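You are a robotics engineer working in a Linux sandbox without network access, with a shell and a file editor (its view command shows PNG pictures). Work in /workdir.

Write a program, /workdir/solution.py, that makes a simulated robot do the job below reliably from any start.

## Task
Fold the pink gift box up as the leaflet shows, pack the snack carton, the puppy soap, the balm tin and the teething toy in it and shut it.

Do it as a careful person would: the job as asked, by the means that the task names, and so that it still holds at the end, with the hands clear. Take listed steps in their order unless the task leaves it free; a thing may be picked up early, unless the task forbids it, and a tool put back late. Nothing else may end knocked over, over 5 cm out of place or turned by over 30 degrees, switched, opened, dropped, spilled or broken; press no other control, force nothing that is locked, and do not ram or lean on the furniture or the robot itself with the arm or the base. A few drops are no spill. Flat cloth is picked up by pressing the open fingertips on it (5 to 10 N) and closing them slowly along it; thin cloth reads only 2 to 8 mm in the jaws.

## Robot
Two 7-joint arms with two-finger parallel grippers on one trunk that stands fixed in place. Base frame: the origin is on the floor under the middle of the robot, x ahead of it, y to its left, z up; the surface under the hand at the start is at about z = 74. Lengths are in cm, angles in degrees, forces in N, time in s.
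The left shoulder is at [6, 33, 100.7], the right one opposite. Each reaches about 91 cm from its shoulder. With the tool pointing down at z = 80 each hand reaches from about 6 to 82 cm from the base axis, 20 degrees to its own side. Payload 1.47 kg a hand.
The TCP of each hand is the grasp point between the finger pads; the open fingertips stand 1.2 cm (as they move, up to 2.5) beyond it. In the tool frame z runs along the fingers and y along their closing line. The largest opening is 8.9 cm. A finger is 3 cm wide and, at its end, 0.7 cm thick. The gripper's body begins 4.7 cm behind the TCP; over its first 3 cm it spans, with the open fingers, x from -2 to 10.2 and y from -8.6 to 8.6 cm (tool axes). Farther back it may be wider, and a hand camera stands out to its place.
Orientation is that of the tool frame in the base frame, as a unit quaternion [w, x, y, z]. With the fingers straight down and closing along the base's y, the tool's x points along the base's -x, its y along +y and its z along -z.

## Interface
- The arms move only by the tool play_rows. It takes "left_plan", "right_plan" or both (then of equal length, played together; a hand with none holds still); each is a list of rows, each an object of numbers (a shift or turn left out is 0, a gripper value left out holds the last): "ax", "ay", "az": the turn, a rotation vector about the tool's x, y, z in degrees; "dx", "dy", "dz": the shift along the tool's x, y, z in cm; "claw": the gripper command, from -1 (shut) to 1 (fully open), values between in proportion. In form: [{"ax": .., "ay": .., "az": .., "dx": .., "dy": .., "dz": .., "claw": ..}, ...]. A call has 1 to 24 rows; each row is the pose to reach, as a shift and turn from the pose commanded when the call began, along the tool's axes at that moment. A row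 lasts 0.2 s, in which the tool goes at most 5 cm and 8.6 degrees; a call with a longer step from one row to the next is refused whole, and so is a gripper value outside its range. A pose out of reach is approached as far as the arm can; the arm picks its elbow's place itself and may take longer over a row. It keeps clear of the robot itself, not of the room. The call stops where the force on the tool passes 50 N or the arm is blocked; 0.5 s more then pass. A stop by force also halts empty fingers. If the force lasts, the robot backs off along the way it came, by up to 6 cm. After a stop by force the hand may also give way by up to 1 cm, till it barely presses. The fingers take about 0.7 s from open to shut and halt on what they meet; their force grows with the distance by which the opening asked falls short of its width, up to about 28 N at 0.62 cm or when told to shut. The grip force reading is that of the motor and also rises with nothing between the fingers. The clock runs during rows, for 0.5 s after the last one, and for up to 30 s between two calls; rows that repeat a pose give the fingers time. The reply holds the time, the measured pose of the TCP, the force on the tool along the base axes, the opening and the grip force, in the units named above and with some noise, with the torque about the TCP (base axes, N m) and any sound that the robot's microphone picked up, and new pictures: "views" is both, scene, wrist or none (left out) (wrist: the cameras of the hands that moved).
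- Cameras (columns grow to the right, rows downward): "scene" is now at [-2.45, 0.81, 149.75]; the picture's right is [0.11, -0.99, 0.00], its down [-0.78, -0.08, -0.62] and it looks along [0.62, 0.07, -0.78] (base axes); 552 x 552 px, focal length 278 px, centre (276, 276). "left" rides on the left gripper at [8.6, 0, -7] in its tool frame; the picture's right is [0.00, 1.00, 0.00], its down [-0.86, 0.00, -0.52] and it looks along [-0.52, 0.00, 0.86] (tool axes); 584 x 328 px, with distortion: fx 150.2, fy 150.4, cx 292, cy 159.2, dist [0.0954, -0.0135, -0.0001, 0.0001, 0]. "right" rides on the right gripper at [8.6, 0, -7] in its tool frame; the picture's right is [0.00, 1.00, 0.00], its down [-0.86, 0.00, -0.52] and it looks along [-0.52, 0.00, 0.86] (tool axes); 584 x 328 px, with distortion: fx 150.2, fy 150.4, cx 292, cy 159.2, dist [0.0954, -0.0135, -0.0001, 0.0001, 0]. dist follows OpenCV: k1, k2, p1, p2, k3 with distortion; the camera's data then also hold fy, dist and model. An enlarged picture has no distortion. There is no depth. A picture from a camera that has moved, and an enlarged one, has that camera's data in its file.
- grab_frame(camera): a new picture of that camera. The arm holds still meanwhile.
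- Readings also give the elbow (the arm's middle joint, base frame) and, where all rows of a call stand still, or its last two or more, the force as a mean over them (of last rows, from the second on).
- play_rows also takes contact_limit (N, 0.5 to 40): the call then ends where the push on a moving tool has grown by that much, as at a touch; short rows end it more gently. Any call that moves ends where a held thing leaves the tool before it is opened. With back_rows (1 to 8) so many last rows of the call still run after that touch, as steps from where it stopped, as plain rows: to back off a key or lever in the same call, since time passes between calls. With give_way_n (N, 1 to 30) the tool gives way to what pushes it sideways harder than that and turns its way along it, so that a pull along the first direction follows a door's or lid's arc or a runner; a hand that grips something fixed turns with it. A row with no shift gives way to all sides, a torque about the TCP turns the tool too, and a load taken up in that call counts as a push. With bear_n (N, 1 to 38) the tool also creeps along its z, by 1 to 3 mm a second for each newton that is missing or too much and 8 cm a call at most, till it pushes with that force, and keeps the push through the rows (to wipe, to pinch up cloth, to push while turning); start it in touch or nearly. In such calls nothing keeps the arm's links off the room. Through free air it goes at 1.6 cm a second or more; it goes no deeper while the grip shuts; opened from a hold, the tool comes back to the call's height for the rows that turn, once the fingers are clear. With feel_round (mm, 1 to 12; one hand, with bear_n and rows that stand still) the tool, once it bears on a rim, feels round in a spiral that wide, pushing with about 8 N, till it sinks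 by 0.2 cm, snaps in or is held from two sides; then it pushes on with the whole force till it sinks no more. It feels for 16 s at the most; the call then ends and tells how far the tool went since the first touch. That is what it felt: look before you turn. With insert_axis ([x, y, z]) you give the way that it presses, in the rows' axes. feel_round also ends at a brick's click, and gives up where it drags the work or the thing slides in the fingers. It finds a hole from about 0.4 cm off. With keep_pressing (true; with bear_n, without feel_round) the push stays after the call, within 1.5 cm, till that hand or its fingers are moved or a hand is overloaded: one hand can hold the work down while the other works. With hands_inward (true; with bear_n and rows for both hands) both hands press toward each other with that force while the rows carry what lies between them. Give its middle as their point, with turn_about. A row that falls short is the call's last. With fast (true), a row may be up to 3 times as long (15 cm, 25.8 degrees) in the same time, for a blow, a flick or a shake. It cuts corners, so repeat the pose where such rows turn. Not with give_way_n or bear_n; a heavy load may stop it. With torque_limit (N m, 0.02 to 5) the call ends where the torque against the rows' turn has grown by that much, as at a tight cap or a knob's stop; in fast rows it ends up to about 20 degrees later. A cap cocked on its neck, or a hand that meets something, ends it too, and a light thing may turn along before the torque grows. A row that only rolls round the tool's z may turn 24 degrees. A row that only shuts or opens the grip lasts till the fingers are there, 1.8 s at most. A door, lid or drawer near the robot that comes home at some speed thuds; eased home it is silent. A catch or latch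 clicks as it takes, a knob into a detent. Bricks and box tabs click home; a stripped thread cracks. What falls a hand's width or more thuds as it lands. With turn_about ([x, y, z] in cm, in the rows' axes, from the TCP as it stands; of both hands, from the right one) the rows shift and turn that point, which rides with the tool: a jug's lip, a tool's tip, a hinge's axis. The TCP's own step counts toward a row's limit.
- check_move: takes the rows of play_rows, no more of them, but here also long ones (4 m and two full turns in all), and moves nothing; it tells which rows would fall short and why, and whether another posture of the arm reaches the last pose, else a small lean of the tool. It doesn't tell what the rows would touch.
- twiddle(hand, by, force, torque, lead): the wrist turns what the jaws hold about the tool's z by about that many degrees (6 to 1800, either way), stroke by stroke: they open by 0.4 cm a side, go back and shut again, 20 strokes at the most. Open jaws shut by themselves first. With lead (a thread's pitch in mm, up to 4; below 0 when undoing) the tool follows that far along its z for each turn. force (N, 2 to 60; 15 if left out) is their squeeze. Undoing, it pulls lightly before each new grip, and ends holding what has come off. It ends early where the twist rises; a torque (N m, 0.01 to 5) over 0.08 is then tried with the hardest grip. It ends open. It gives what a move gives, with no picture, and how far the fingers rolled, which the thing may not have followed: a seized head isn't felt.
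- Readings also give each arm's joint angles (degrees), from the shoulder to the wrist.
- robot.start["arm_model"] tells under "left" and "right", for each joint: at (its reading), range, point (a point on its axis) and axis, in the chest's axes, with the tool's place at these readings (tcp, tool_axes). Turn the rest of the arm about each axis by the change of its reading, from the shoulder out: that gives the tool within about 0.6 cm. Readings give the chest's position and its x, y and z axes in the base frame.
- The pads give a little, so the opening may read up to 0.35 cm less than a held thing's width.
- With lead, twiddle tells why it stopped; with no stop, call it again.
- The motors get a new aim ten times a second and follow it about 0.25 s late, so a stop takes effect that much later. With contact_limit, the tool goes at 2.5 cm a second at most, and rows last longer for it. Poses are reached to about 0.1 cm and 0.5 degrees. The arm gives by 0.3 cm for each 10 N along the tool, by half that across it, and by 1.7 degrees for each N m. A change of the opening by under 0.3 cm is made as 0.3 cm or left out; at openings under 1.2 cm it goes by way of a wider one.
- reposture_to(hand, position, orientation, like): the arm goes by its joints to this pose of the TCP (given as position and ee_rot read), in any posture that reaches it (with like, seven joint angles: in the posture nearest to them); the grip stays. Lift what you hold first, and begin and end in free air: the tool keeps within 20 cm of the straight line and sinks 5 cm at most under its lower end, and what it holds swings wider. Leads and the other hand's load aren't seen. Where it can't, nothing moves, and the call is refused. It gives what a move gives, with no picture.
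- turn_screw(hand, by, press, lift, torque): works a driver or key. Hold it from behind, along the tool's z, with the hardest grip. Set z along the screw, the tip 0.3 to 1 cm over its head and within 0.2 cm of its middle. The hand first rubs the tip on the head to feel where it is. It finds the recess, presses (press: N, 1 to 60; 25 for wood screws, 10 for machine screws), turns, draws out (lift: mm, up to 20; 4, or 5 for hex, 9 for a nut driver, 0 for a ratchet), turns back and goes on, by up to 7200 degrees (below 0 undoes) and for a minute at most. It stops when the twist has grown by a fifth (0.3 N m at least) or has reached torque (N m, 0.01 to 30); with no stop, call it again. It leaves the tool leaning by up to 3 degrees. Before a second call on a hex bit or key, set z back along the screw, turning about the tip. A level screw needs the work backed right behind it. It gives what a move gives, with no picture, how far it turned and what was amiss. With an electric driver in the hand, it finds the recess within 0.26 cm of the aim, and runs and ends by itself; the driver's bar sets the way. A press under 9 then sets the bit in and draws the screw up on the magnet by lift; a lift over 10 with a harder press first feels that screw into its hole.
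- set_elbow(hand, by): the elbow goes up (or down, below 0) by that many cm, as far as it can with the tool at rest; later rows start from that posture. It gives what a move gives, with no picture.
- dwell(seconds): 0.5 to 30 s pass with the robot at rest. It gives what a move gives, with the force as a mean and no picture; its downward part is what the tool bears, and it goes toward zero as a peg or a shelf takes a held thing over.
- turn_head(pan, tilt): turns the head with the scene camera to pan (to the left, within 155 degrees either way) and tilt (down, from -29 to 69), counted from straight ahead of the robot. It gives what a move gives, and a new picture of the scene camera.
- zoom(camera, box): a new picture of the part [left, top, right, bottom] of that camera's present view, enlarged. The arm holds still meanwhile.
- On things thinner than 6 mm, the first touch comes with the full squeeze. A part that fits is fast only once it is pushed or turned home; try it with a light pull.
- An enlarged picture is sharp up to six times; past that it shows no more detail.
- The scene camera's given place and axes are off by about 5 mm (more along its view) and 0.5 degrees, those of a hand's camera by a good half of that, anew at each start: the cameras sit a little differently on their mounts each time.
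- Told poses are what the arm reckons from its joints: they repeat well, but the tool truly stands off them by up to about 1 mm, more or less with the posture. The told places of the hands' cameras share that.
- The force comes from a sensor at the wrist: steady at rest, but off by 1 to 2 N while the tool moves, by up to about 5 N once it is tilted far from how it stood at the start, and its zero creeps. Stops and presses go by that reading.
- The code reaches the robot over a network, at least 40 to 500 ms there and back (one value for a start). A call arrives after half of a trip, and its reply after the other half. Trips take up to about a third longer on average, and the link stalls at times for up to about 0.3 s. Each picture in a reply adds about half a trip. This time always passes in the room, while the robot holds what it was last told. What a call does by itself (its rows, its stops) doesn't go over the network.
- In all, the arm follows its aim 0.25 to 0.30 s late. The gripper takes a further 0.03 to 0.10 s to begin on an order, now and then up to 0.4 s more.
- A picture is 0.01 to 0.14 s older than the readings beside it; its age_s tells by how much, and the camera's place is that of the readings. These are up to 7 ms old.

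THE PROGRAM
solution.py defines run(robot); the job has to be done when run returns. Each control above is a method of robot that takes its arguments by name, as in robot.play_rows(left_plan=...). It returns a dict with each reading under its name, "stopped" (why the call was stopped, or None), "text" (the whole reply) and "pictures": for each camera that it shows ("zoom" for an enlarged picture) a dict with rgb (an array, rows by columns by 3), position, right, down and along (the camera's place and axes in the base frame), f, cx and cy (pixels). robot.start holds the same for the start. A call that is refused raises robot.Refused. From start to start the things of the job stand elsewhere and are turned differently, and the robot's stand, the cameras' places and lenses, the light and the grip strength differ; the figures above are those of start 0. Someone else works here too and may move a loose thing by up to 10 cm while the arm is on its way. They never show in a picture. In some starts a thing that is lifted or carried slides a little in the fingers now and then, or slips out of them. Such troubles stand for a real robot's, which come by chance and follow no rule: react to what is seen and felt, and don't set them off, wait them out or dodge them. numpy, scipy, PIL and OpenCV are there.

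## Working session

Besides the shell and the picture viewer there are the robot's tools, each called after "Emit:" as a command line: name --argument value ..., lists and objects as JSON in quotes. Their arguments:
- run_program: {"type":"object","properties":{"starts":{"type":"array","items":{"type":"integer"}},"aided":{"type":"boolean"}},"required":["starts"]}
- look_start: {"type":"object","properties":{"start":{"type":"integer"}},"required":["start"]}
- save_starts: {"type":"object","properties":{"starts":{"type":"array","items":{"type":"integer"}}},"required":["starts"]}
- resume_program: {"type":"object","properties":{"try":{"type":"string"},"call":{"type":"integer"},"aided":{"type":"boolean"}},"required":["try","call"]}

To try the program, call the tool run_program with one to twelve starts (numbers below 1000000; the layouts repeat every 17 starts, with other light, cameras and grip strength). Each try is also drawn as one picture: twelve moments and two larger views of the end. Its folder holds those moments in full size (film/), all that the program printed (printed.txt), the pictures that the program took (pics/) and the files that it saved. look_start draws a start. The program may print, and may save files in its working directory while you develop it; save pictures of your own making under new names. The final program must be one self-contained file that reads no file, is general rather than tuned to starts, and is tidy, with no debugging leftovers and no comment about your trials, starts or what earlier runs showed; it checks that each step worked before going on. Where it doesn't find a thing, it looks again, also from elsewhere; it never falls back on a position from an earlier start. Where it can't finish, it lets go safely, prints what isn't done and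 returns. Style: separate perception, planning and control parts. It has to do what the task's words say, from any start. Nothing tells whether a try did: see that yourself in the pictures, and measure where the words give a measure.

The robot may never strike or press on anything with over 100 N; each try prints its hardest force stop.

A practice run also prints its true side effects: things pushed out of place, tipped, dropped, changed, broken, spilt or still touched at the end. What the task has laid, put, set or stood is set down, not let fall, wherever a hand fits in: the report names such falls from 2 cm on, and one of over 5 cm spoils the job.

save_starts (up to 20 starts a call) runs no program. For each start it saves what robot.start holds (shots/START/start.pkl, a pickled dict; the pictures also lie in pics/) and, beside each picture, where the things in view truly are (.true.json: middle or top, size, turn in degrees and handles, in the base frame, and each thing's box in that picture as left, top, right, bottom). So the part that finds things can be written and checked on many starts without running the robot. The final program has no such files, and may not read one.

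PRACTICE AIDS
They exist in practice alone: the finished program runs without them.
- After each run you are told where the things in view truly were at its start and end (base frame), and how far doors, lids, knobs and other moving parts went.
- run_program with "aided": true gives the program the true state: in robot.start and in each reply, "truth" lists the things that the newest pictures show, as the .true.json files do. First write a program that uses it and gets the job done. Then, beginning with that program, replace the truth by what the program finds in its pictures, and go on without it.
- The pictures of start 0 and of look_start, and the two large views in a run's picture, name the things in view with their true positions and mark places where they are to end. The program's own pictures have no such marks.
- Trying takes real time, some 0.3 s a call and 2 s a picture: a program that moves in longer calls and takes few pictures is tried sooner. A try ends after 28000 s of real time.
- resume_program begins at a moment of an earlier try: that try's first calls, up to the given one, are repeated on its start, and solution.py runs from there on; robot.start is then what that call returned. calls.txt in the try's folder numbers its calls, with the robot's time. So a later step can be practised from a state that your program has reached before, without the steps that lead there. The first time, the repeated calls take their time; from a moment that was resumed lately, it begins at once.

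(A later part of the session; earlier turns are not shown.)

```bash
cd /workdir && ./mk && diff solution.py tmp/solution_073.py && wc -l solution.py && ls | head -50 && python3 tmp/dry.py 1 5 | tail -5
```

```text
1924 solution.py
1924 solution.py
__pycache__
dev
m
mk
pics
runs
shots
solution.py
src
start0
tmp
The gift box is folded, packed and shut.
  calls 396 t 910
start 5
The gift box is folded, packed and shut.
  calls 373 t 853
```

Emit:
run_program --starts '[7000,7001,7002,7003,7004,7005,7006,7007,7008,7009,7010,7011]'

```text
start 7000: the program ran to its end; ended at 924 s after 369 calls; force stops 0; side effects: none; picture: runs/073_start7000/film.png
truly, at the start (base frame, cm): pink gift box middle [63.2, 24.5, 74.1], turned -90.0 degrees; snack carton middle [67.6, -28.5, 75.8], turned -145.0 degrees; pink gift box inside top [63.6, 24.5, 74.3], turned -90.0 degrees; puppy soap middle [74.7, -31.9, 75.7], turned -138.0 degrees; balm tin middle [66.5, -20.7, 75.7], turned -142.0 degrees; teething toy middle [59.6, -18.0, 75.7], turned -137.0 degrees; pink gift box right front ear middle [54.6, 13.3, 74.1], turned to -0.0 degrees (shut 90.0, open 0.0); pink gift box front wall middle [54.4, 24.4, 74.1], turned to 0.0 degrees (shut 90.0, open 0.0); pink gift box right outer wall middle [63.3, 12.7, 74.1], turned to -0.0 degrees (shut 90.0, open 0.0); pink gift box right wall top middle [63.3, 9.5, 74.1], turned to 0.0 degrees (shut 90.0, open 0.0); pink gift box left front ear middle [54.4, 35.5, 74.1], turned to -0.0 degrees (shut 90.0, open 0.0); pink gift box right inner wall middle [63.3, 6.3, 74.1], turned to 0.0 degrees (shut 90.0, open 0.0); pink gift box left outer wall middle [63.1, 36.2, 74.1], turned to -0.0 degrees (shut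 90.0, open 0.0); pink gift box right back ear middle [71.9, 13.4, 74.1], turned to 0.0 degrees (shut 90.0, open 0.0); pink gift box back wall middle [72.0, 24.5, 74.1], turned to -0.0 degrees (shut 90.0, open 0.0); pink gift box left wall top middle [63.0, 39.4, 74.1], turned to 0.0 degrees (shut 90.0, open 0.0)
truly, at the end (base frame, cm): pink gift box middle [53.0, 14.0, 74.1], turned -92.0 degrees; snack carton middle [55.0, 9.8, 75.3], turned -2.0 degrees; pink gift box inside top [53.4, 14.0, 74.3], turned -92.0 degrees; puppy soap middle [56.6, 17.0, 75.2], turned -94.0 degrees; balm tin middle [52.4, 18.0, 75.2], turned -117.0 degrees; teething toy middle [49.8, 11.2, 75.2], turned -92.0 degrees; pink gift box left wall top middle [53.3, 22.5, 79.9], turned to 94.0 degrees (shut 90.0, open 0.0); pink gift box left front ear middle [50.0, 22.6, 77.0], turned to 89.5 degrees (shut 90.0, open 0.0); pink gift box left lid wing middle [53.2, 21.7, 77.8], turned to 91.3 degrees (shut 90.0, open 0.0); pink gift box left outer wall middle [53.3, 22.9, 77.1], turned to 89.6 degrees (shut 90.0, open 0.0); pink gift box left inner wall middle [53.3, 22.2, 77.1], turned to 86.1 degrees (shut 90.0, open 0.0); pink gift box right wall top middle [52.7, 5.5, 79.9], turned to 92.9 degrees (shut 90.0, open 0.0); pink gift box left back ear middle [56.5, 22.4, 76.9], turned to 89.5 degrees (shut 90.0, open 0.0); pink gift box right outer wall middle [52.7, 5.2, 77.1], turned to 89.6 degrees (shut 90.0, open 0.0); pink gift box right front ear middle [49.4, 5.6, 77.0], turned to 89.5 degrees (shut 90.0, open 0.0); pink gift box right inner wall middle [52.7, 5.9, 77.1], turned to 87.0 degrees (shut 90.0, open 0.0)
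truly, parts that move: pink gift box right front ear turns from 90 (shut) to 0 (open) degrees: -0 at the start, -48.7 to 150.9 on the way, 89.5 at the end; pink gift box front wall turns from 90 (shut) to 0 (open) degrees: 0 at the start, -0.2 to 151.9 on the way, 89.3 at the end; pink gift box right outer wall turns from 90 (shut) to 0 (open) degrees: -0 at the start, -0 to 90.5 on the way, 89.6 at the end; pink gift box right wall top turns from 90 (shut) to 0 (open) degrees: 0 at the start, -0.4 to 126.8 on the way, 92.9 at the end; pink gift box left front ear turns from 90 (shut) to 0 (open) degrees: -0 at the start, -48.7 to 152.5 on the way, 89.5 at the end; pink gift box right inner wall turns from 90 (shut) to 0 (open) degrees: 0 at the start, 0 to 109.5 on the way, 87 at the end; pink gift box left outer wall turns from 90 (shut) to 0 (open) degrees: -0 at the start, -0 to 90.4 on the way, 89.6 at the end; pink gift box right back ear turns from 90 (shut) to 0 (open) degrees: 0 at the start, -29.7 to 148.3 on the way, 89.5 at the end
The gift box is folded, packed and shut.

start 7001: the program ran to its end; ended at 858 s after 369 calls; force stops 0; side effects: none; picture: runs/073_start7001/film.png
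truly, at the start (base frame, cm): pink gift box middle [57.8, 22.8, 74.1], turned -108.0 degrees; snack carton middle [66.6, -18.4, 75.8], turned -127.0 degrees; pink gift box inside top [58.2, 22.7, 74.3], turned -108.0 degrees; puppy soap middle [74.4, -19.4, 75.7], turned -120.0 degrees; balm tin middle [63.3, -11.2, 75.7], turned -124.0 degrees; teething toy middle [55.9, -10.7, 75.7], turned -119.0 degrees; pink gift box right front ear middle [46.1, 14.9, 74.1], turned to -0.0 degrees (shut 90.0, open 0.0); pink gift box front wall middle [49.4, 25.5, 74.1], turned to 0.0 degrees (shut 90.0, open 0.0); pink gift box right outer wall middle [54.2, 11.6, 74.1], turned to -0.0 degrees (shut 90.0, open 0.0); pink gift box right wall top middle [53.2, 8.5, 74.1], turned to 0.0 degrees (shut 90.0, open 0.0); pink gift box right inner wall middle [52.2, 5.5, 74.1], turned to 0.0 degrees (shut 90.0, open 0.0); pink gift box left front ear middle [53.0, 36.0, 74.1], turned to -0.0 degrees (shut 90.0, open 0.0); pink gift box right back ear middle [62.6, 9.5, 74.1], turned to 0.0 degrees (shut 90.0, open 0.0); pink gift box left outer wall middle [61.4, 34.0, 74.1], turned to -0.0 degrees (shut 90.0, open 0.0); pink gift box back wall middle [66.2, 20.1, 74.1], turned to -0.0 degrees (shut 90.0, open 0.0); pink gift box left wall top middle [62.4, 37.0, 74.1], turned to 0.0 degrees (shut 90.0, open 0.0)
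truly, at the end (base frame, cm): pink gift box middle [48.0, 14.1, 74.1], turned -91.0 degrees; snack carton middle [50.0, 10.2, 75.3], turned -2.0 degrees; pink gift box inside top [48.4, 14.0, 74.3], turned -91.0 degrees; puppy soap middle [51.7, 17.4, 75.2], turned -93.0 degrees; balm tin middle [47.2, 18.5, 75.2], turned -107.0 degrees; teething toy middle [44.7, 11.5, 75.2], turned -91.0 degrees; pink gift box left wall top middle [48.2, 22.6, 79.9], turned to 94.5 degrees (shut 90.0, open 0.0); pink gift box left front ear middle [44.8, 22.6, 76.9], turned to 89.5 degrees (shut 90.0, open 0.0); pink gift box left outer wall middle [48.2, 22.9, 77.1], turned to 89.6 degrees (shut 90.0, open 0.0); pink gift box left lid wing middle [48.2, 21.7, 77.6], turned to 91.7 degrees (shut 90.0, open 0.0); pink gift box left inner wall middle [48.1, 22.2, 77.0], turned to 85.7 degrees (shut 90.0, open 0.0); pink gift box right wall top middle [47.8, 5.5, 79.9], turned to 93.9 degrees (shut 90.0, open 0.0); pink gift box left back ear middle [51.4, 22.5, 76.9], turned to 89.5 degrees (shut 90.0, open 0.0); pink gift box right outer wall middle [47.8, 5.2, 77.1], turned to 89.6 degrees (shut 90.0, open 0.0); pink gift box right front ear middle [44.5, 5.6, 76.9], turned to 89.5 degrees (shut 90.0, open 0.0); pink gift box right inner wall middle [47.8, 5.9, 77.1], turned to 86.2 degrees (shut 90.0, open 0.0)
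truly, parts that move: pink gift box right front ear turns from 90 (shut) to 0 (open) degrees: -0 at the start, -50.1 to 151.7 on the way, 89.5 at the end; pink gift box front wall turns from 90 (shut) to 0 (open) degrees: 0 at the start, -0.2 to 152.3 on the way, 89.5 at the end; pink gift box right outer wall turns from 90 (shut) to 0 (open) degrees: -0 at the start, -0 to 90.5 on the way, 89.6 at the end; pink gift box right wall top turns from 90 (shut) to 0 (open) degrees: 0 at the start, -0.4 to 126.5 on the way, 93.9 at the end; pink gift box right inner wall turns from 90 (shut) to 0 (open) degrees: 0 at the start, 0 to 110.1 on the way, 86.2 at the end; pink gift box left front ear turns from 90 (shut) to 0 (open) degrees: -0 at the start, -50.1 to 152.8 on the way, 89.5 at the end; pink gift box right back ear turns from 90 (shut) to 0 (open) degrees: 0 at the start, -34.1 to 147 on the way, 89.5 at the end; pink gift box left outer wall turns from 90 (shut) to 0 (open) degrees: -0 at the start, -0 to 90.4 on the way, 89.6 at the end
The gift box is folded, packed and shut.

start 7002: the program ran to its end; ended at 892 s after 397 calls; force stops 0; side effects: none; picture: runs/073_start7002/film.png
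truly, at the start (base frame, cm): pink gift box middle [57.6, 15.4, 74.1], turned -3.0 degrees; snack carton middle [76.7, -15.9, 75.8], turned -86.0 degrees; pink gift box inside top [57.7, 15.8, 74.3], turned -3.0 degrees; puppy soap middle [83.2, -11.5, 75.7], turned -79.0 degrees; balm tin middle [69.5, -12.7, 75.7], turned -83.0 degrees; teething toy middle [63.6, -17.2, 75.7], turned -78.0 degrees; pink gift box back wall middle [58.1, 24.2, 74.1], turned to -0.0 degrees (shut 90.0, open 0.0); pink gift box lid middle [58.5, 32.8, 74.1], turned to -0.0 degrees (shut 90.0, open 0.0); pink gift box left back ear middle [47.0, 24.6, 74.1], turned to 0.0 degrees (shut 90.0, open 0.0); pink gift box left lid wing middle [48.7, 33.4, 74.1], turned to 0.0 degrees (shut 90.0, open 0.0); pink gift box right back ear middle [69.2, 23.5, 74.1], turned to 0.0 degrees (shut 90.0, open 0.0); pink gift box right lid wing middle [68.4, 32.4, 74.1], turned to 0.0 degrees (shut 90.0, open 0.0); pink gift box tuck flap middle [59.0, 41.1, 74.1], turned to -0.0 degrees (shut 90.0, open 0.0); pink gift box left outer wall middle [45.9, 16.0, 74.1], turned to -0.0 degrees (shut 90.0, open 0.0); pink gift box right outer wall middle [69.4, 14.8, 74.1], turned to -0.0 degrees (shut 90.0, open 0.0); pink gift box left wall top middle [42.7, 16.2, 74.1], turned to -0.0 degrees (shut 90.0, open 0.0)
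truly, at the end (base frame, cm): pink gift box middle [47.3, 14.3, 74.1], turned -90.0 degrees; snack carton middle [49.6, 10.5, 75.3], turned -180.0 degrees; pink gift box inside top [47.7, 14.3, 74.3], turned -90.0 degrees; puppy soap middle [51.0, 17.6, 75.2], turned -91.0 degrees; balm tin middle [46.1, 18.2, 75.2], turned -59.0 degrees; teething toy middle [43.9, 11.3, 75.2], turned 90.0 degrees; pink gift box left wall top middle [47.3, 22.8, 79.9], turned to 94.7 degrees (shut 90.0, open 0.0); pink gift box left front ear middle [44.0, 22.8, 77.0], turned to 89.5 degrees (shut 90.0, open 0.0); pink gift box left outer wall middle [47.3, 23.1, 77.1], turned to 89.6 degrees (shut 90.0, open 0.0); pink gift box left lid wing middle [47.3, 21.9, 77.7], turned to 93.2 degrees (shut 90.0, open 0.0); pink gift box left inner wall middle [47.3, 22.5, 77.0], turned to 85.5 degrees (shut 90.0, open 0.0); pink gift box right wall top middle [47.4, 5.8, 79.9], turned to 93.8 degrees (shut 90.0, open 0.0); pink gift box left back ear middle [50.6, 22.8, 76.9], turned to 89.5 degrees (shut 90.0, open 0.0); pink gift box right outer wall middle [47.4, 5.4, 77.1], turned to 89.6 degrees (shut 90.0, open 0.0); pink gift box right front ear middle [44.0, 5.8, 77.0], turned to 89.5 degrees (shut 90.0, open 0.0); pink gift box right inner wall middle [47.4, 6.1, 77.1], turned to 86.3 degrees (shut 90.0, open 0.0)
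truly, parts that move: pink gift box back wall turns from 90 (shut) to 0 (open) degrees: -0 at the start, -0.8 to 155.6 on the way, 91.1 at the end; pink gift box lid turns from 90 (shut) to 0 (open) degrees: -0 at the start, -1.3 to 90.5 on the way, 90.5 at the end; pink gift box left back ear turns from 90 (shut) to 0 (open) degrees: 0 at the start, -56.2 to 149.4 on the way, 89.5 at the end; pink gift box left lid wing turns from 90 (shut) to 0 (open) degrees: 0 at the start, 0 to 172 on the way, 93.2 at the end; pink gift box right back ear turns from 90 (shut) to 0 (open) degrees: 0 at the start, -56.2 to 145.5 on the way, 89.5 at the end; pink gift box right lid wing turns from 90 (shut) to 0 (open) degrees: 0 at the start, -2.4 to 172 on the way, 90.5 at the end; pink gift box tuck flap turns from 90 (shut) to 0 (open) degrees: -0 at the start, -0 to 119.6 on the way, 89.1 at the end; pink gift box left outer wall turns from 90 (shut) to 0 (open) degrees: -0 at the start, -0 to 90.5 on the way, 89.6 at the end
The gift box is folded, packed and shut.

start 7003: the program ran to its end; ended at 502 s after 208 calls; force stops 0; side effects: none; picture: runs/073_start7003/film.png
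truly, at the start (base frame, cm): pink gift box middle [58.9, 27.9, 74.1], turned -104.0 degrees; snack carton middle [58.5, -15.0, 75.8], turned -108.0 degrees; pink gift box inside top [59.3, 27.8, 74.3], turned -104.0 degrees; puppy soap middle [66.1, -13.4, 75.7], turned -101.0 degrees; balm tin middle [52.9, -9.4, 75.7], turned -105.0 degrees; teething toy middle [45.8, -11.3, 75.7], turned -100.0 degrees; gift goods board middle [55.9, -12.8, 74.6], turned -105.0 degrees; pink gift box right front ear middle [47.8, 19.2, 74.1], turned to -0.0 degrees (shut 90.0, open 0.0); pink gift box front wall middle [50.3, 30.0, 74.1], turned to 0.0 degrees (shut 90.0, open 0.0); pink gift box right outer wall middle [56.1, 16.5, 74.1], turned to -0.0 degrees (shut 90.0, open 0.0); pink gift box right wall top middle [55.3, 13.3, 74.1], turned to 0.0 degrees (shut 90.0, open 0.0); pink gift box right inner wall middle [54.6, 10.3, 74.1], turned to 0.0 degrees (shut 90.0, open 0.0); pink gift box left front ear middle [53.1, 40.7, 74.1], turned to -0.0 degrees (shut 90.0, open 0.0); pink gift box right back ear middle [64.7, 15.1, 74.1], turned to 0.0 degrees (shut 90.0, open 0.0); pink gift box left outer wall middle [61.6, 39.3, 74.1], turned to -0.0 degrees (shut 90.0, open 0.0); pink gift box back wall middle [67.4, 25.8, 74.1], turned to -0.0 degrees (shut 90.0, open 0.0)
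truly, at the end (base frame, cm): pink gift box middle [41.9, 25.7, 74.1], turned -91.0 degrees; snack carton middle [58.5, -15.0, 75.8], turned -108.0 degrees; pink gift box inside top [42.3, 25.6, 74.3], turned -91.0 degrees; puppy soap middle [66.1, -13.4, 75.7], turned -101.0 degrees; balm tin middle [52.9, -9.4, 75.7], turned -105.0 degrees; teething toy middle [45.8, -11.3, 75.7], turned -100.0 degrees; pink gift box tuck flap middle [48.0, 25.5, 94.0], turned to 1.2 degrees (shut 90.0, open 0.0); pink gift box left lid wing middle [48.2, 35.3, 85.8], turned to 0.0 degrees (shut 90.0, open 0.0); pink gift box right lid wing middle [47.8, 15.7, 85.8], turned to -1.4 degrees (shut 90.0, open 0.0); pink gift box lid middle [48.0, 25.5, 85.7], turned to 0.1 degrees (shut 90.0, open 0.0); pink gift box left wall top middle [42.1, 34.2, 79.9], turned to 91.4 degrees (shut 90.0, open 0.0); pink gift box right wall top middle [41.8, 17.1, 80.1], turned to 74.1 degrees (shut 90.0, open 0.0); pink gift box left front ear middle [38.8, 34.2, 76.9], turned to 89.5 degrees (shut 90.0, open 0.0); pink gift box right front ear middle [38.4, 17.2, 76.9], turned to 89.5 degrees (shut 90.0, open 0.0); pink gift box left inner wall middle [42.1, 33.8, 77.1], turned to 89.0 degrees (shut 90.0, open 0.0); pink gift box left outer wall middle [42.1, 34.5, 77.1], turned to 89.6 degrees (shut 90.0, open 0.0)
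truly, parts that move: pink gift box right front ear turns from 90 (shut) to 0 (open) degrees: -0 at the start, -50.3 to 152.1 on the way, 89.5 at the end; pink gift box front wall turns from 90 (shut) to 0 (open) degrees: 0 at the start, -0.1 to 152.3 on the way, 89.4 at the end; pink gift box right outer wall turns from 90 (shut) to 0 (open) degrees: -0 at the start, -0 to 90.4 on the way, 89.2 at the end; pink gift box right wall top turns from 90 (shut) to 0 (open) degrees: 0 at the start, -0.4 to 127.4 on the way, 74.1 at the end; pink gift box right inner wall turns from 90 (shut) to 0 (open) degrees: 0 at the start, 0 to 101.5 on the way, 97.7 at the end; pink gift box left front ear turns from 90 (shut) to 0 (open) degrees: -0 at the start, -50.3 to 153.8 on the way, 89.5 at the end; pink gift box right back ear turns from 90 (shut) to 0 (open) degrees: 0 at the start, -33.5 to 146.8 on the way, 89.5 at the end; pink gift box left outer wall turns from 90 (shut) to 0 (open) degrees: -0 at the start, -0 to 90.5 on the way, 89.6 at the end
Not done: fold the box up, pack the goods, shut the box (could not lock the right side).

start 7004: the program ran to its end; ended at 908 s after 391 calls; force stops 0; side effects: none; picture: runs/073_start7004/film.png
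truly, at the start (base frame, cm): pink gift box middle [60.6, 31.4, 74.1], turned -80.0 degrees; snack carton middle [70.1, -13.2, 75.8], turned 137.0 degrees; pink gift box inside top [61.0, 31.4, 74.3], turned -80.0 degrees; puppy soap middle [68.3, -20.8, 75.7], turned 144.0 degrees; balm tin middle [77.6, -10.6, 75.7], turned 140.0 degrees; teething toy middle [78.9, -3.3, 75.7], turned 145.0 degrees; gift goods board middle [73.2, -11.8, 74.6], turned 140.0 degrees; pink gift box right front ear middle [54.0, 18.9, 74.1], turned to -0.0 degrees (shut 90.0, open 0.0); pink gift box front wall middle [52.0, 29.8, 74.1], turned to 0.0 degrees (shut 90.0, open 0.0); pink gift box right outer wall middle [62.6, 19.8, 74.1], turned to -0.0 degrees (shut 90.0, open 0.0); pink gift box right wall top middle [63.2, 16.6, 74.1], turned to 0.0 degrees (shut 90.0, open 0.0); pink gift box left front ear middle [50.1, 40.8, 74.1], turned to -0.0 degrees (shut 90.0, open 0.0); pink gift box right inner wall middle [63.8, 13.5, 74.1], turned to 0.0 degrees (shut 90.0, open 0.0); pink gift box left outer wall middle [58.6, 42.9, 74.1], turned to -0.0 degrees (shut 90.0, open 0.0); pink gift box right back ear middle [71.1, 21.9, 74.1], turned to 0.0 degrees (shut 90.0, open 0.0)
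truly, at the end (base frame, cm): pink gift box middle [53.0, 14.1, 74.1], turned -90.0 degrees; snack carton middle [55.1, 10.2, 75.3], turned 179.0 degrees; pink gift box inside top [53.4, 14.1, 74.3], turned -90.0 degrees; puppy soap middle [56.6, 17.4, 75.2], turned 87.0 degrees; teething toy middle [49.4, 11.6, 75.2], turned 90.0 degrees; pink gift box left wall top middle [53.1, 22.6, 79.9], turned to 94.1 degrees (shut 90.0, open 0.0); pink gift box left front ear middle [49.8, 22.6, 76.9], turned to 89.5 degrees (shut 90.0, open 0.0); pink gift box left outer wall middle [53.1, 22.9, 77.1], turned to 89.6 degrees (shut 90.0, open 0.0); pink gift box left inner wall middle [53.1, 22.3, 77.0], turned to 86.1 degrees (shut 90.0, open 0.0); pink gift box right wall top middle [52.9, 5.6, 79.9], turned to 93.8 degrees (shut 90.0, open 0.0); pink gift box left back ear middle [56.3, 22.6, 76.9], turned to 89.5 degrees (shut 90.0, open 0.0); pink gift box right outer wall middle [52.9, 5.2, 77.1], turned to 89.6 degrees (shut 90.0, open 0.0); pink gift box right front ear middle [49.6, 5.6, 76.9], turned to 89.5 degrees (shut 90.0, open 0.0); pink gift box right inner wall middle [52.9, 5.9, 77.1], turned to 86.3 degrees (shut 90.0, open 0.0); pink gift box right lid wing middle [52.9, 6.5, 77.7], turned to 92.4 degrees (shut 90.0, open 0.0); pink gift box right back ear middle [56.2, 5.6, 76.9], turned to 89.5 degrees (shut 90.0, open 0.0)
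truly, parts that move: pink gift box right front ear turns from 90 (shut) to 0 (open) degrees: -0 at the start, -50 to 152.4 on the way, 89.5 at the end; pink gift box front wall turns from 90 (shut) to 0 (open) degrees: 0 at the start, -0.2 to 152.2 on the way, 89.4 at the end; pink gift box right outer wall turns from 90 (shut) to 0 (open) degrees: -0 at the start, -0 to 90.5 on the way, 89.6 at the end; pink gift box right wall top turns from 90 (shut) to 0 (open) degrees: 0 at the start, -0.4 to 127.9 on the way, 93.8 at the end; pink gift box left front ear turns from 90 (shut) to 0 (open) degrees: -0 at the start, -50 to 151.3 on the way, 89.5 at the end; pink gift box right inner wall turns from 90 (shut) to 0 (open) degrees: 0 at the start, 0 to 109.7 on the way, 86.3 at the end; pink gift box left outer wall turns from 90 (shut) to 0 (open) degrees: -0 at the start, -0 to 90.4 on the way, 89.6 at the end; pink gift box right back ear turns from 90 (shut) to 0 (open) degrees: 0 at the start, -32.9 to 146.2 on the way, 89.5 at the end
The gift box is folded, packed and shut.

start 7005: the program ran to its end; ended at 1131 s after 453 calls; force stops 0; side effects: none; picture: runs/073_start7005/film.png
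truly, at the start (base frame, cm): pink gift box middle [65.4, 27.5, 74.1], turned 42.0 degrees; snack carton middle [74.3, -18.3, 75.8], turned -79.0 degrees; pink gift box inside top [65.1, 27.8, 74.3], turned 42.0 degrees; puppy soap middle [80.2, -13.2, 75.7], turned -72.0 degrees; balm tin middle [66.7, -16.2, 75.7], turned -76.0 degrees; teething toy middle [61.5, -21.3, 75.7], turned -71.0 degrees; pink gift box left inner wall middle [51.8, 15.4, 74.1], turned to 0.0 degrees (shut 90.0, open 0.0); pink gift box left wall top middle [54.2, 17.6, 74.1], turned to 0.0 degrees (shut 90.0, open 0.0); pink gift box left back ear middle [51.3, 26.6, 74.1], turned to 0.0 degrees (shut 90.0, open 0.0); pink gift box left outer wall middle [56.6, 19.7, 74.1], turned to -0.0 degrees (shut 90.0, open 0.0); pink gift box left lid wing middle [46.4, 34.1, 74.1], turned to 0.0 degrees (shut 90.0, open 0.0); pink gift box left front ear middle [62.8, 13.7, 74.1], turned to -0.0 degrees (shut 90.0, open 0.0); pink gift box back wall middle [59.5, 34.1, 74.1], turned to -0.0 degrees (shut 90.0, open 0.0); pink gift box lid middle [53.8, 40.6, 74.1], turned to -0.0 degrees (shut 90.0, open 0.0); gift goods board middle [71.0, -17.6, 74.6], turned -76.0 degrees; pink gift box front wall middle [71.2, 21.0, 74.1], turned to 0.0 degrees (shut 90.0, open 0.0)
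truly, at the end (base frame, cm): pink gift box middle [58.1, 13.7, 74.1], turned -92.0 degrees; snack carton middle [60.1, 9.9, 75.3], turned -3.0 degrees; pink gift box inside top [58.5, 13.7, 74.3], turned -92.0 degrees; puppy soap middle [61.5, 17.0, 75.2], turned -94.0 degrees; balm tin middle [57.3, 18.3, 75.2], turned -58.0 degrees; teething toy middle [54.9, 11.4, 75.2], turned 88.0 degrees; pink gift box left wall top middle [58.4, 22.2, 79.9], turned to 93.7 degrees (shut 90.0, open 0.0); pink gift box left front ear middle [55.1, 22.3, 76.9], turned to 89.5 degrees (shut 90.0, open 0.0); pink gift box left outer wall middle [58.4, 22.6, 77.1], turned to 89.6 degrees (shut 90.0, open 0.0); pink gift box left lid wing middle [58.4, 21.3, 77.7], turned to 93.1 degrees (shut 90.0, open 0.0); pink gift box left inner wall middle [58.4, 21.9, 77.1], turned to 86.4 degrees (shut 90.0, open 0.0); pink gift box right wall top middle [57.8, 5.2, 79.9], turned to 93.8 degrees (shut 90.0, open 0.0); pink gift box left back ear middle [61.6, 22.1, 76.9], turned to 89.5 degrees (shut 90.0, open 0.0); pink gift box right outer wall middle [57.8, 4.9, 77.1], turned to 89.6 degrees (shut 90.0, open 0.0); pink gift box right front ear middle [54.5, 5.3, 76.9], turned to 89.5 degrees (shut 90.0, open 0.0); pink gift box right inner wall middle [57.9, 5.5, 77.1], turned to 86.2 degrees (shut 90.0, open 0.0)
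truly, parts that move: pink gift box left inner wall turns from 90 (shut) to 0 (open) degrees: 0 at the start, 0 to 109.7 on the way, 86.4 at the end; pink gift box left wall top turns from 90 (shut) to 0 (open) degrees: 0 at the start, 0 to 129.1 on the way, 93.7 at the end; pink gift box left back ear turns from 90 (shut) to 0 (open) degrees: 0 at the start, -36.2 to 147.3 on the way, 89.5 at the end; pink gift box left outer wall turns from 90 (shut) to 0 (open) degrees: -0 at the start, -0 to 90.4 on the way, 89.6 at the end; pink gift box left lid wing turns from 90 (shut) to 0 (open) degrees: 0 at the start, 0 to 172 on the way, 93.1 at the end; pink gift box left front ear turns from 90 (shut) to 0 (open) degrees: -0 at the start, -46.9 to 151.6 on the way, 89.5 at the end; pink gift box back wall turns from 90 (shut) to 0 (open) degrees: -0 at the start, -0.7 to 150.1 on the way, 91 at the end; pink gift box lid turns from 90 (shut) to 0 (open) degrees: -0 at the start, -2.1 to 90.3 on the way, 90.3 at the end
The gift box is folded, packed and shut.

start 7006: the program ran to its end; ended at 852 s after 368 calls; force stops 0; side effects: none; picture: runs/073_start7006/film.png
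truly, at the start (base frame, cm): pink gift box middle [58.4, 24.5, 74.1], turned -82.0 degrees; snack carton middle [61.5, -18.7, 75.8], turned -110.0 degrees; pink gift box inside top [58.8, 24.5, 74.3], turned -82.0 degrees; puppy soap middle [69.2, -17.3, 75.7], turned -103.0 degrees; balm tin middle [56.1, -12.9, 75.7], turned -107.0 degrees; teething toy middle [48.9, -14.6, 75.7], turned -102.0 degrees; pink gift box front wall middle [49.7, 23.3, 74.1], turned to 0.0 degrees (shut 90.0, open 0.0); pink gift box right front ear middle [51.3, 12.3, 74.1], turned to -0.0 degrees (shut 90.0, open 0.0); pink gift box right outer wall middle [59.9, 12.8, 74.1], turned to -0.0 degrees (shut 90.0, open 0.0); pink gift box left front ear middle [48.3, 34.4, 74.1], turned to -0.0 degrees (shut 90.0, open 0.0); pink gift box right wall top middle [60.4, 9.6, 74.1], turned to 0.0 degrees (shut 90.0, open 0.0); pink gift box right inner wall middle [60.8, 6.5, 74.1], turned to 0.0 degrees (shut 90.0, open 0.0); pink gift box left outer wall middle [56.8, 36.1, 74.1], turned to -0.0 degrees (shut 90.0, open 0.0); pink gift box back wall middle [67.1, 25.7, 74.1], turned to -0.0 degrees (shut 90.0, open 0.0); pink gift box right back ear middle [68.5, 14.6, 74.1], turned to 0.0 degrees (shut 90.0, open 0.0); pink gift box left wall top middle [56.4, 39.3, 74.1], turned to 0.0 degrees (shut 90.0, open 0.0)
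truly, at the end (base frame, cm): pink gift box middle [48.1, 16.6, 74.1], turned -92.0 degrees; snack carton middle [50.1, 13.4, 75.3], turned -1.0 degrees; pink gift box inside top [48.5, 16.6, 74.3], turned -92.0 degrees; puppy soap middle [51.9, 19.9, 75.2], turned -92.0 degrees; balm tin middle [47.6, 20.8, 75.2], turned -92.0 degrees; teething toy middle [45.0, 14.0, 75.2], turned -92.0 degrees; pink gift box left wall top middle [48.4, 25.1, 79.9], turned to 94.4 degrees (shut 90.0, open 0.0); pink gift box left front ear middle [45.1, 25.3, 76.9], turned to 89.5 degrees (shut 90.0, open 0.0); pink gift box left outer wall middle [48.4, 25.5, 77.1], turned to 89.6 degrees (shut 90.0, open 0.0); pink gift box left lid wing middle [48.4, 24.2, 77.6], turned to 92.7 degrees (shut 90.0, open 0.0); pink gift box left inner wall middle [48.4, 24.8, 77.0], turned to 85.7 degrees (shut 90.0, open 0.0); pink gift box right wall top middle [47.8, 8.1, 79.9], turned to 93.8 degrees (shut 90.0, open 0.0); pink gift box left back ear middle [51.6, 25.0, 76.9], turned to 89.5 degrees (shut 90.0, open 0.0); gift goods board middle [59.1, -16.4, 74.6], turned -107.0 degrees; pink gift box right outer wall middle [47.8, 7.8, 77.1], turned to 89.6 degrees (shut 90.0, open 0.0); pink gift box right front ear middle [44.5, 8.2, 76.9], turned to 89.5 degrees (shut 90.0, open 0.0)
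truly, parts that move: pink gift box front wall turns from 90 (shut) to 0 (open) degrees: 0 at the start, -0.2 to 152.8 on the way, 89.4 at the end; pink gift box right front ear turns from 90 (shut) to 0 (open) degrees: -0 at the start, -51.9 to 151.1 on the way, 89.5 at the end; pink gift box right outer wall turns from 90 (shut) to 0 (open) degrees: -0 at the start, -0 to 90.5 on the way, 89.6 at the end; pink gift box left front ear turns from 90 (shut) to 0 (open) degrees: -0 at the start, -51.9 to 153.1 on the way, 89.5 at the end; pink gift box right wall top turns from 90 (shut) to 0 (open) degrees: 0 at the start, -0.4 to 126.9 on the way, 93.8 at the end; pink gift box right inner wall turns from 90 (shut) to 0 (open) degrees: 0 at the start, 0 to 109.8 on the way, 86.2 at the end; pink gift box left outer wall turns from 90 (shut) to 0 (open) degrees: -0 at the start, -0 to 90.4 on the way, 89.6 at the end; pink gift box back wall turns from 90 (shut) to 0 (open) degrees: -0 at the start, -0.9 to 150.8 on the way, 91 at the end
The gift box is folded, packed and shut.

start 7007: the program ran to its end; ended at 872 s after 374 calls; force stops 0; side effects: none; picture: runs/073_start7007/film.png
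truly, at the start (base frame, cm): pink gift box middle [55.9, 21.1, 74.1], turned -101.0 degrees; snack carton middle [67.8, -24.6, 75.8], turned -171.0 degrees; pink gift box inside top [56.3, 21.0, 74.3], turned -101.0 degrees; puppy soap middle [72.7, -30.7, 75.7], turned -164.0 degrees; balm tin middle [70.4, -17.1, 75.7], turned -168.0 degrees; teething toy middle [65.4, -11.6, 75.7], turned -163.0 degrees; pink gift box right front ear middle [45.3, 11.8, 74.1], turned to -0.0 degrees (shut 90.0, open 0.0); pink gift box front wall middle [47.3, 22.7, 74.1], turned to 0.0 degrees (shut 90.0, open 0.0); pink gift box right outer wall middle [53.7, 9.6, 74.1], turned to -0.0 degrees (shut 90.0, open 0.0); pink gift box right wall top middle [53.1, 6.4, 74.1], turned to 0.0 degrees (shut 90.0, open 0.0); pink gift box right inner wall middle [52.5, 3.3, 74.1], turned to 0.0 degrees (shut 90.0, open 0.0); pink gift box left front ear middle [49.5, 33.6, 74.1], turned to -0.0 degrees (shut 90.0, open 0.0); pink gift box right back ear middle [62.3, 8.6, 74.1], turned to 0.0 degrees (shut 90.0, open 0.0); pink gift box back wall middle [64.5, 19.4, 74.1], turned to -0.0 degrees (shut 90.0, open 0.0); pink gift box left outer wall middle [58.1, 32.6, 74.1], turned to -0.0 degrees (shut 90.0, open 0.0); pink gift box left wall top middle [58.7, 35.8, 74.1], turned to 0.0 degrees (shut 90.0, open 0.0)
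truly, at the end (base frame, cm): pink gift box middle [48.2, 14.1, 74.1], turned -93.0 degrees; snack carton middle [50.0, 10.3, 75.3], turned -3.0 degrees; pink gift box inside top [48.6, 14.1, 74.3], turned -93.0 degrees; puppy soap middle [52.0, 17.4, 75.2], turned -93.0 degrees; balm tin middle [47.6, 18.2, 75.2], turned -149.0 degrees; teething toy middle [45.0, 11.6, 75.2], turned -92.0 degrees; pink gift box left wall top middle [48.5, 22.6, 79.9], turned to 94.3 degrees (shut 90.0, open 0.0); pink gift box left front ear middle [45.2, 22.8, 76.9], turned to 89.5 degrees (shut 90.0, open 0.0); pink gift box left outer wall middle [48.6, 23.0, 77.1], turned to 89.6 degrees (shut 90.0, open 0.0); pink gift box left lid wing middle [48.5, 21.7, 77.7], turned to 92.7 degrees (shut 90.0, open 0.0); pink gift box left inner wall middle [48.5, 22.3, 77.0], turned to 85.8 degrees (shut 90.0, open 0.0); pink gift box right wall top middle [47.8, 5.6, 79.9], turned to 93.8 degrees (shut 90.0, open 0.0); pink gift box left back ear middle [51.8, 22.5, 76.9], turned to 89.5 degrees (shut 90.0, open 0.0); pink gift box right outer wall middle [47.8, 5.3, 77.1], turned to 89.6 degrees (shut 90.0, open 0.0); pink gift box right front ear middle [44.5, 5.8, 76.9], turned to 89.5 degrees (shut 90.0, open 0.0); pink gift box right inner wall middle [47.8, 5.9, 77.1], turned to 86.2 degrees (shut 90.0, open 0.0)
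truly, parts that move: pink gift box right front ear turns from 90 (shut) to 0 (open) degrees: -0 at the start, -50.7 to 152 on the way, 89.5 at the end; pink gift box front wall turns from 90 (shut) to 0 (open) degrees: 0 at the start, -0.1 to 152.4 on the way, 89.4 at the end; pink gift box right outer wall turns from 90 (shut) to 0 (open) degrees: -0 at the start, -0 to 90.5 on the way, 89.6 at the end; pink gift box right wall top turns from 90 (shut) to 0 (open) degrees: 0 at the start, -0.4 to 127.7 on the way, 93.8 at the end; pink gift box right inner wall turns from 90 (shut) to 0 (open) degrees: 0 at the start, 0 to 109 on the way, 86.2 at the end; pink gift box left front ear turns from 90 (shut) to 0 (open) degrees: -0 at the start, -50.7 to 153 on the way, 89.5 at the end; pink gift box right back ear turns from 90 (shut) to 0 (open) degrees: 0 at the start, -44.7 to 150.3 on the way, 89.5 at the end; pink gift box back wall turns from 90 (shut) to 0 (open) degrees: -0 at the start, -1 to 152.3 on the way, 91 at the end
The gift box is folded, packed and shut.

start 7008: the program ran to its end; ended at 908 s after 391 calls; force stops 0; side effects: none; picture: runs/073_start7008/film.png
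truly, at the start (base frame, cm): pink gift box middle [55.9, 20.6, 74.1], turned -109.0 degrees; snack carton middle [70.8, -14.6, 75.8], turned 117.0 degrees; pink gift box inside top [56.2, 20.5, 74.3], turned -109.0 degrees; puppy soap middle [66.5, -21.1, 75.7], turned 124.0 degrees; balm tin middle [78.7, -14.8, 75.7], turned 120.0 degrees; teething toy middle [82.5, -8.4, 75.7], turned 125.0 degrees; pink gift box front wall middle [47.6, 23.5, 74.1], turned to 0.0 degrees (shut 90.0, open 0.0); pink gift box right front ear middle [44.1, 12.9, 74.1], turned to -0.0 degrees (shut 90.0, open 0.0); pink gift box right outer wall middle [52.1, 9.5, 74.1], turned to -0.0 degrees (shut 90.0, open 0.0); pink gift box right wall top middle [51.0, 6.4, 74.1], turned to 0.0 degrees (shut 90.0, open 0.0); pink gift box right inner wall middle [50.0, 3.4, 74.1], turned to 0.0 degrees (shut 90.0, open 0.0); pink gift box left front ear middle [51.2, 33.9, 74.1], turned to -0.0 degrees (shut 90.0, open 0.0); pink gift box back wall middle [64.2, 17.8, 74.1], turned to -0.0 degrees (shut 90.0, open 0.0); pink gift box right back ear middle [60.5, 7.3, 74.1], turned to 0.0 degrees (shut 90.0, open 0.0); pink gift box left outer wall middle [59.7, 31.8, 74.1], turned to -0.0 degrees (shut 90.0, open 0.0); pink gift box left wall top middle [60.7, 34.8, 74.1], turned to 0.0 degrees (shut 90.0, open 0.0)
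truly, at the end (base frame, cm): pink gift box middle [47.8, 14.1, 74.1], turned -93.0 degrees; snack carton middle [49.8, 10.4, 75.3], turned 177.0 degrees; pink gift box inside top [48.2, 14.1, 74.3], turned -93.0 degrees; puppy soap middle [51.7, 17.6, 75.2], turned 87.0 degrees; balm tin middle [47.0, 18.6, 75.2], turned 143.0 degrees; pink gift box left wall top middle [48.2, 22.6, 79.9], turned to 94.5 degrees (shut 90.0, open 0.0); pink gift box left front ear middle [44.9, 22.8, 76.9], turned to 89.5 degrees (shut 90.0, open 0.0); pink gift box left lid wing middle [48.1, 21.7, 77.8], turned to 93.2 degrees (shut 90.0, open 0.0); pink gift box left outer wall middle [48.3, 23.0, 77.1], turned to 89.6 degrees (shut 90.0, open 0.0); pink gift box left inner wall middle [48.2, 22.3, 77.0], turned to 85.6 degrees (shut 90.0, open 0.0); pink gift box right wall top middle [47.4, 5.6, 79.9], turned to 93.9 degrees (shut 90.0, open 0.0); pink gift box left back ear middle [51.5, 22.5, 76.9], turned to 89.5 degrees (shut 90.0, open 0.0); pink gift box right outer wall middle [47.3, 5.3, 77.1], turned to 89.6 degrees (shut 90.0, open 0.0); pink gift box right front ear middle [44.1, 5.8, 76.9], turned to 89.5 degrees (shut 90.0, open 0.0); pink gift box right inner wall middle [47.4, 6.0, 77.1], turned to 86.2 degrees (shut 90.0, open 0.0); pink gift box right lid wing middle [47.3, 6.5, 77.8], turned to 92.9 degrees (shut 90.0, open 0.0)
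truly, parts that move: pink gift box front wall turns from 90 (shut) to 0 (open) degrees: 0 at the start, -0.1 to 152.2 on the way, 89.4 at the end; pink gift box right front ear turns from 90 (shut) to 0 (open) degrees: -0 at the start, -49.8 to 152 on the way, 89.5 at the end; pink gift box right outer wall turns from 90 (shut) to 0 (open) degrees: -0 at the start, -0 to 90.5 on the way, 89.6 at the end; pink gift box right wall top turns from 90 (shut) to 0 (open) degrees: 0 at the start, -0.4 to 126.1 on the way, 93.9 at the end; pink gift box right inner wall turns from 90 (shut) to 0 (open) degrees: 0 at the start, 0 to 109.7 on the way, 86.2 at the end; pink gift box left front ear turns from 90 (shut) to 0 (open) degrees: -0 at the start, -49.8 to 151.9 on the way, 89.5 at the end; pink gift box back wall turns from 90 (shut) to 0 (open) degrees: -0 at the start, -0.7 to 149.6 on the way, 91 at the end; pink gift box right back ear turns from 90 (shut) to 0 (open) degrees: 0 at the start, -34.1 to 150.1 on the way, 89.5 at the end
The gift box is folded, packed and shut.

start 7009: the program ran to its end; ended at 824 s after 375 calls; force stops 0; side effects: none; picture: runs/073_start7009/film.png
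truly, at the start (base frame, cm): pink gift box middle [55.5, 22.3, 74.1], turned -88.0 degrees; snack carton middle [59.9, -24.1, 75.8], turned -160.0 degrees; pink gift box inside top [55.9, 22.3, 74.3], turned -88.0 degrees; puppy soap middle [65.9, -29.1, 75.7], turned -153.0 degrees; balm tin middle [60.9, -16.2, 75.7], turned -157.0 degrees; teething toy middle [54.9, -11.8, 75.7], turned -152.0 degrees; gift goods board middle [60.1, -20.7, 74.6], turned -157.0 degrees; pink gift box right front ear middle [47.3, 10.8, 74.1], turned to -0.0 degrees (shut 90.0, open 0.0); pink gift box front wall middle [46.7, 21.9, 74.1], turned to 0.0 degrees (shut 90.0, open 0.0); pink gift box right outer wall middle [56.0, 10.5, 74.1], turned to -0.0 degrees (shut 90.0, open 0.0); pink gift box right wall top middle [56.1, 7.3, 74.1], turned to 0.0 degrees (shut 90.0, open 0.0); pink gift box right inner wall middle [56.3, 4.1, 74.1], turned to 0.0 degrees (shut 90.0, open 0.0); pink gift box left front ear middle [46.4, 33.0, 74.1], turned to -0.0 degrees (shut 90.0, open 0.0); pink gift box right back ear middle [64.6, 11.6, 74.1], turned to 0.0 degrees (shut 90.0, open 0.0); pink gift box left outer wall middle [55.0, 34.0, 74.1], turned to -0.0 degrees (shut 90.0, open 0.0); pink gift box back wall middle [64.3, 22.7, 74.1], turned to -0.0 degrees (shut 90.0, open 0.0)
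truly, at the end (base frame, cm): pink gift box middle [47.7, 14.0, 74.1], turned -93.0 degrees; snack carton middle [49.5, 10.1, 75.3], turned -4.0 degrees; pink gift box inside top [48.1, 14.0, 74.3], turned -93.0 degrees; puppy soap middle [51.1, 17.2, 75.2], turned -94.0 degrees; balm tin middle [47.0, 18.4, 75.2], turned -139.0 degrees; teething toy middle [44.4, 11.5, 75.2], turned -92.0 degrees; pink gift box left wall top middle [48.1, 22.6, 79.9], turned to 94.6 degrees (shut 90.0, open 0.0); pink gift box left front ear middle [44.8, 22.7, 77.0], turned to 89.5 degrees (shut 90.0, open 0.0); pink gift box left lid wing middle [48.0, 21.7, 77.8], turned to 92.3 degrees (shut 90.0, open 0.0); pink gift box left outer wall middle [48.1, 22.9, 77.1], turned to 89.6 degrees (shut 90.0, open 0.0); pink gift box left inner wall middle [48.1, 22.2, 77.0], turned to 85.6 degrees (shut 90.0, open 0.0); pink gift box right wall top middle [47.3, 5.5, 79.9], turned to 93.8 degrees (shut 90.0, open 0.0); pink gift box left back ear middle [51.4, 22.4, 76.9], turned to 89.5 degrees (shut 90.0, open 0.0); pink gift box right outer wall middle [47.3, 5.2, 77.1], turned to 89.6 degrees (shut 90.0, open 0.0); pink gift box right front ear middle [44.0, 5.7, 77.0], turned to 89.5 degrees (shut 90.0, open 0.0); pink gift box right inner wall middle [47.3, 5.9, 77.1], turned to 86.2 degrees (shut 90.0, open 0.0)
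truly, parts that move: pink gift box right front ear turns from 90 (shut) to 0 (open) degrees: -0 at the start, -50.7 to 154.6 on the way, 89.5 at the end; pink gift box front wall turns from 90 (shut) to 0 (open) degrees: 0 at the start, -0.1 to 152.5 on the way, 89.3 at the end; pink gift box right outer wall turns from 90 (shut) to 0 (open) degrees: -0 at the start, -0 to 90.5 on the way, 89.6 at the end; pink gift box right wall top turns from 90 (shut) to 0 (open) degrees: 0 at the start, -0.4 to 126.3 on the way, 93.8 at the end; pink gift box right inner wall turns from 90 (shut) to 0 (open) degrees: 0 at the start, 0 to 109 on the way, 86.2 at the end; pink gift box left front ear turns from 90 (shut) to 0 (open) degrees: -0 at the start, -50.7 to 151.3 on the way, 89.5 at the end; pink gift box right back ear turns from 90 (shut) to 0 (open) degrees: 0 at the start, -29.7 to 148 on the way, 89.5 at the end; pink gift box left outer wall turns from 90 (shut) to 0 (open) degrees: -0 at the start, -0 to 90.5 on the way, 89.6 at the end
The gift box is folded, packed and shut.

start 7010: the program ran to its end; ended at 878 s after 379 calls; force stops 0; side effects: none; picture: runs/073_start7010/film.png
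truly, at the start (base frame, cm): pink gift box middle [61.0, 19.5, 74.1], turned -139.0 degrees; snack carton middle [67.0, -24.9, 75.8], turned -105.0 degrees; pink gift box inside top [61.2, 19.2, 74.3], turned -139.0 degrees; puppy soap middle [74.6, -22.9, 75.7], turned -98.0 degrees; balm tin middle [61.2, -19.7, 75.7], turned -102.0 degrees; teething toy middle [54.2, -22.0, 75.7], turned -97.0 degrees; pink gift box right front ear middle [46.9, 18.8, 74.1], turned to -0.0 degrees (shut 90.0, open 0.0); pink gift box right outer wall middle [52.1, 11.8, 74.1], turned to -0.0 degrees (shut 90.0, open 0.0); pink gift box right wall top middle [49.6, 9.7, 74.1], turned to 0.0 degrees (shut 90.0, open 0.0); pink gift box front wall middle [55.2, 26.1, 74.1], turned to 0.0 degrees (shut 90.0, open 0.0); pink gift box right inner wall middle [47.2, 7.6, 74.1], turned to 0.0 degrees (shut 90.0, open 0.0); gift goods board middle [64.4, -22.9, 74.6], turned -102.0 degrees; pink gift box right back ear middle [58.2, 5.7, 74.1], turned to 0.0 degrees (shut 90.0, open 0.0); pink gift box back wall middle [66.7, 12.8, 74.1], turned to -0.0 degrees (shut 90.0, open 0.0); pink gift box left front ear middle [63.7, 33.3, 74.1], turned to -0.0 degrees (shut 90.0, open 0.0); pink gift box left outer wall middle [69.9, 27.1, 74.1], turned to -0.0 degrees (shut 90.0, open 0.0)
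truly, at the end (base frame, cm): pink gift box middle [48.1, 14.0, 74.1], turned -91.0 degrees; snack carton middle [50.2, 10.3, 75.3], turned -1.0 degrees; pink gift box inside top [48.5, 14.0, 74.3], turned -91.0 degrees; puppy soap middle [51.8, 17.4, 75.2], turned -91.0 degrees; balm tin middle [47.4, 18.4, 75.2], turned -80.0 degrees; teething toy middle [45.2, 11.5, 75.2], turned -92.0 degrees; pink gift box left wall top middle [48.2, 22.5, 79.9], turned to 94.4 degrees (shut 90.0, open 0.0); pink gift box left front ear middle [44.9, 22.5, 76.9], turned to 89.5 degrees (shut 90.0, open 0.0); pink gift box left lid wing middle [48.1, 21.6, 77.8], turned to 92.2 degrees (shut 90.0, open 0.0); pink gift box left outer wall middle [48.2, 22.8, 77.1], turned to 89.6 degrees (shut 90.0, open 0.0); pink gift box left inner wall middle [48.2, 22.2, 77.0], turned to 85.8 degrees (shut 90.0, open 0.0); pink gift box right wall top middle [47.9, 5.5, 79.9], turned to 93.8 degrees (shut 90.0, open 0.0); pink gift box left back ear middle [51.5, 22.4, 76.9], turned to 89.5 degrees (shut 90.0, open 0.0); pink gift box right outer wall middle [47.9, 5.1, 77.1], turned to 89.6 degrees (shut 90.0, open 0.0); pink gift box right front ear middle [44.6, 5.5, 76.9], turned to 89.5 degrees (shut 90.0, open 0.0); pink gift box right inner wall middle [47.9, 5.8, 77.1], turned to 86.3 degrees (shut 90.0, open 0.0)
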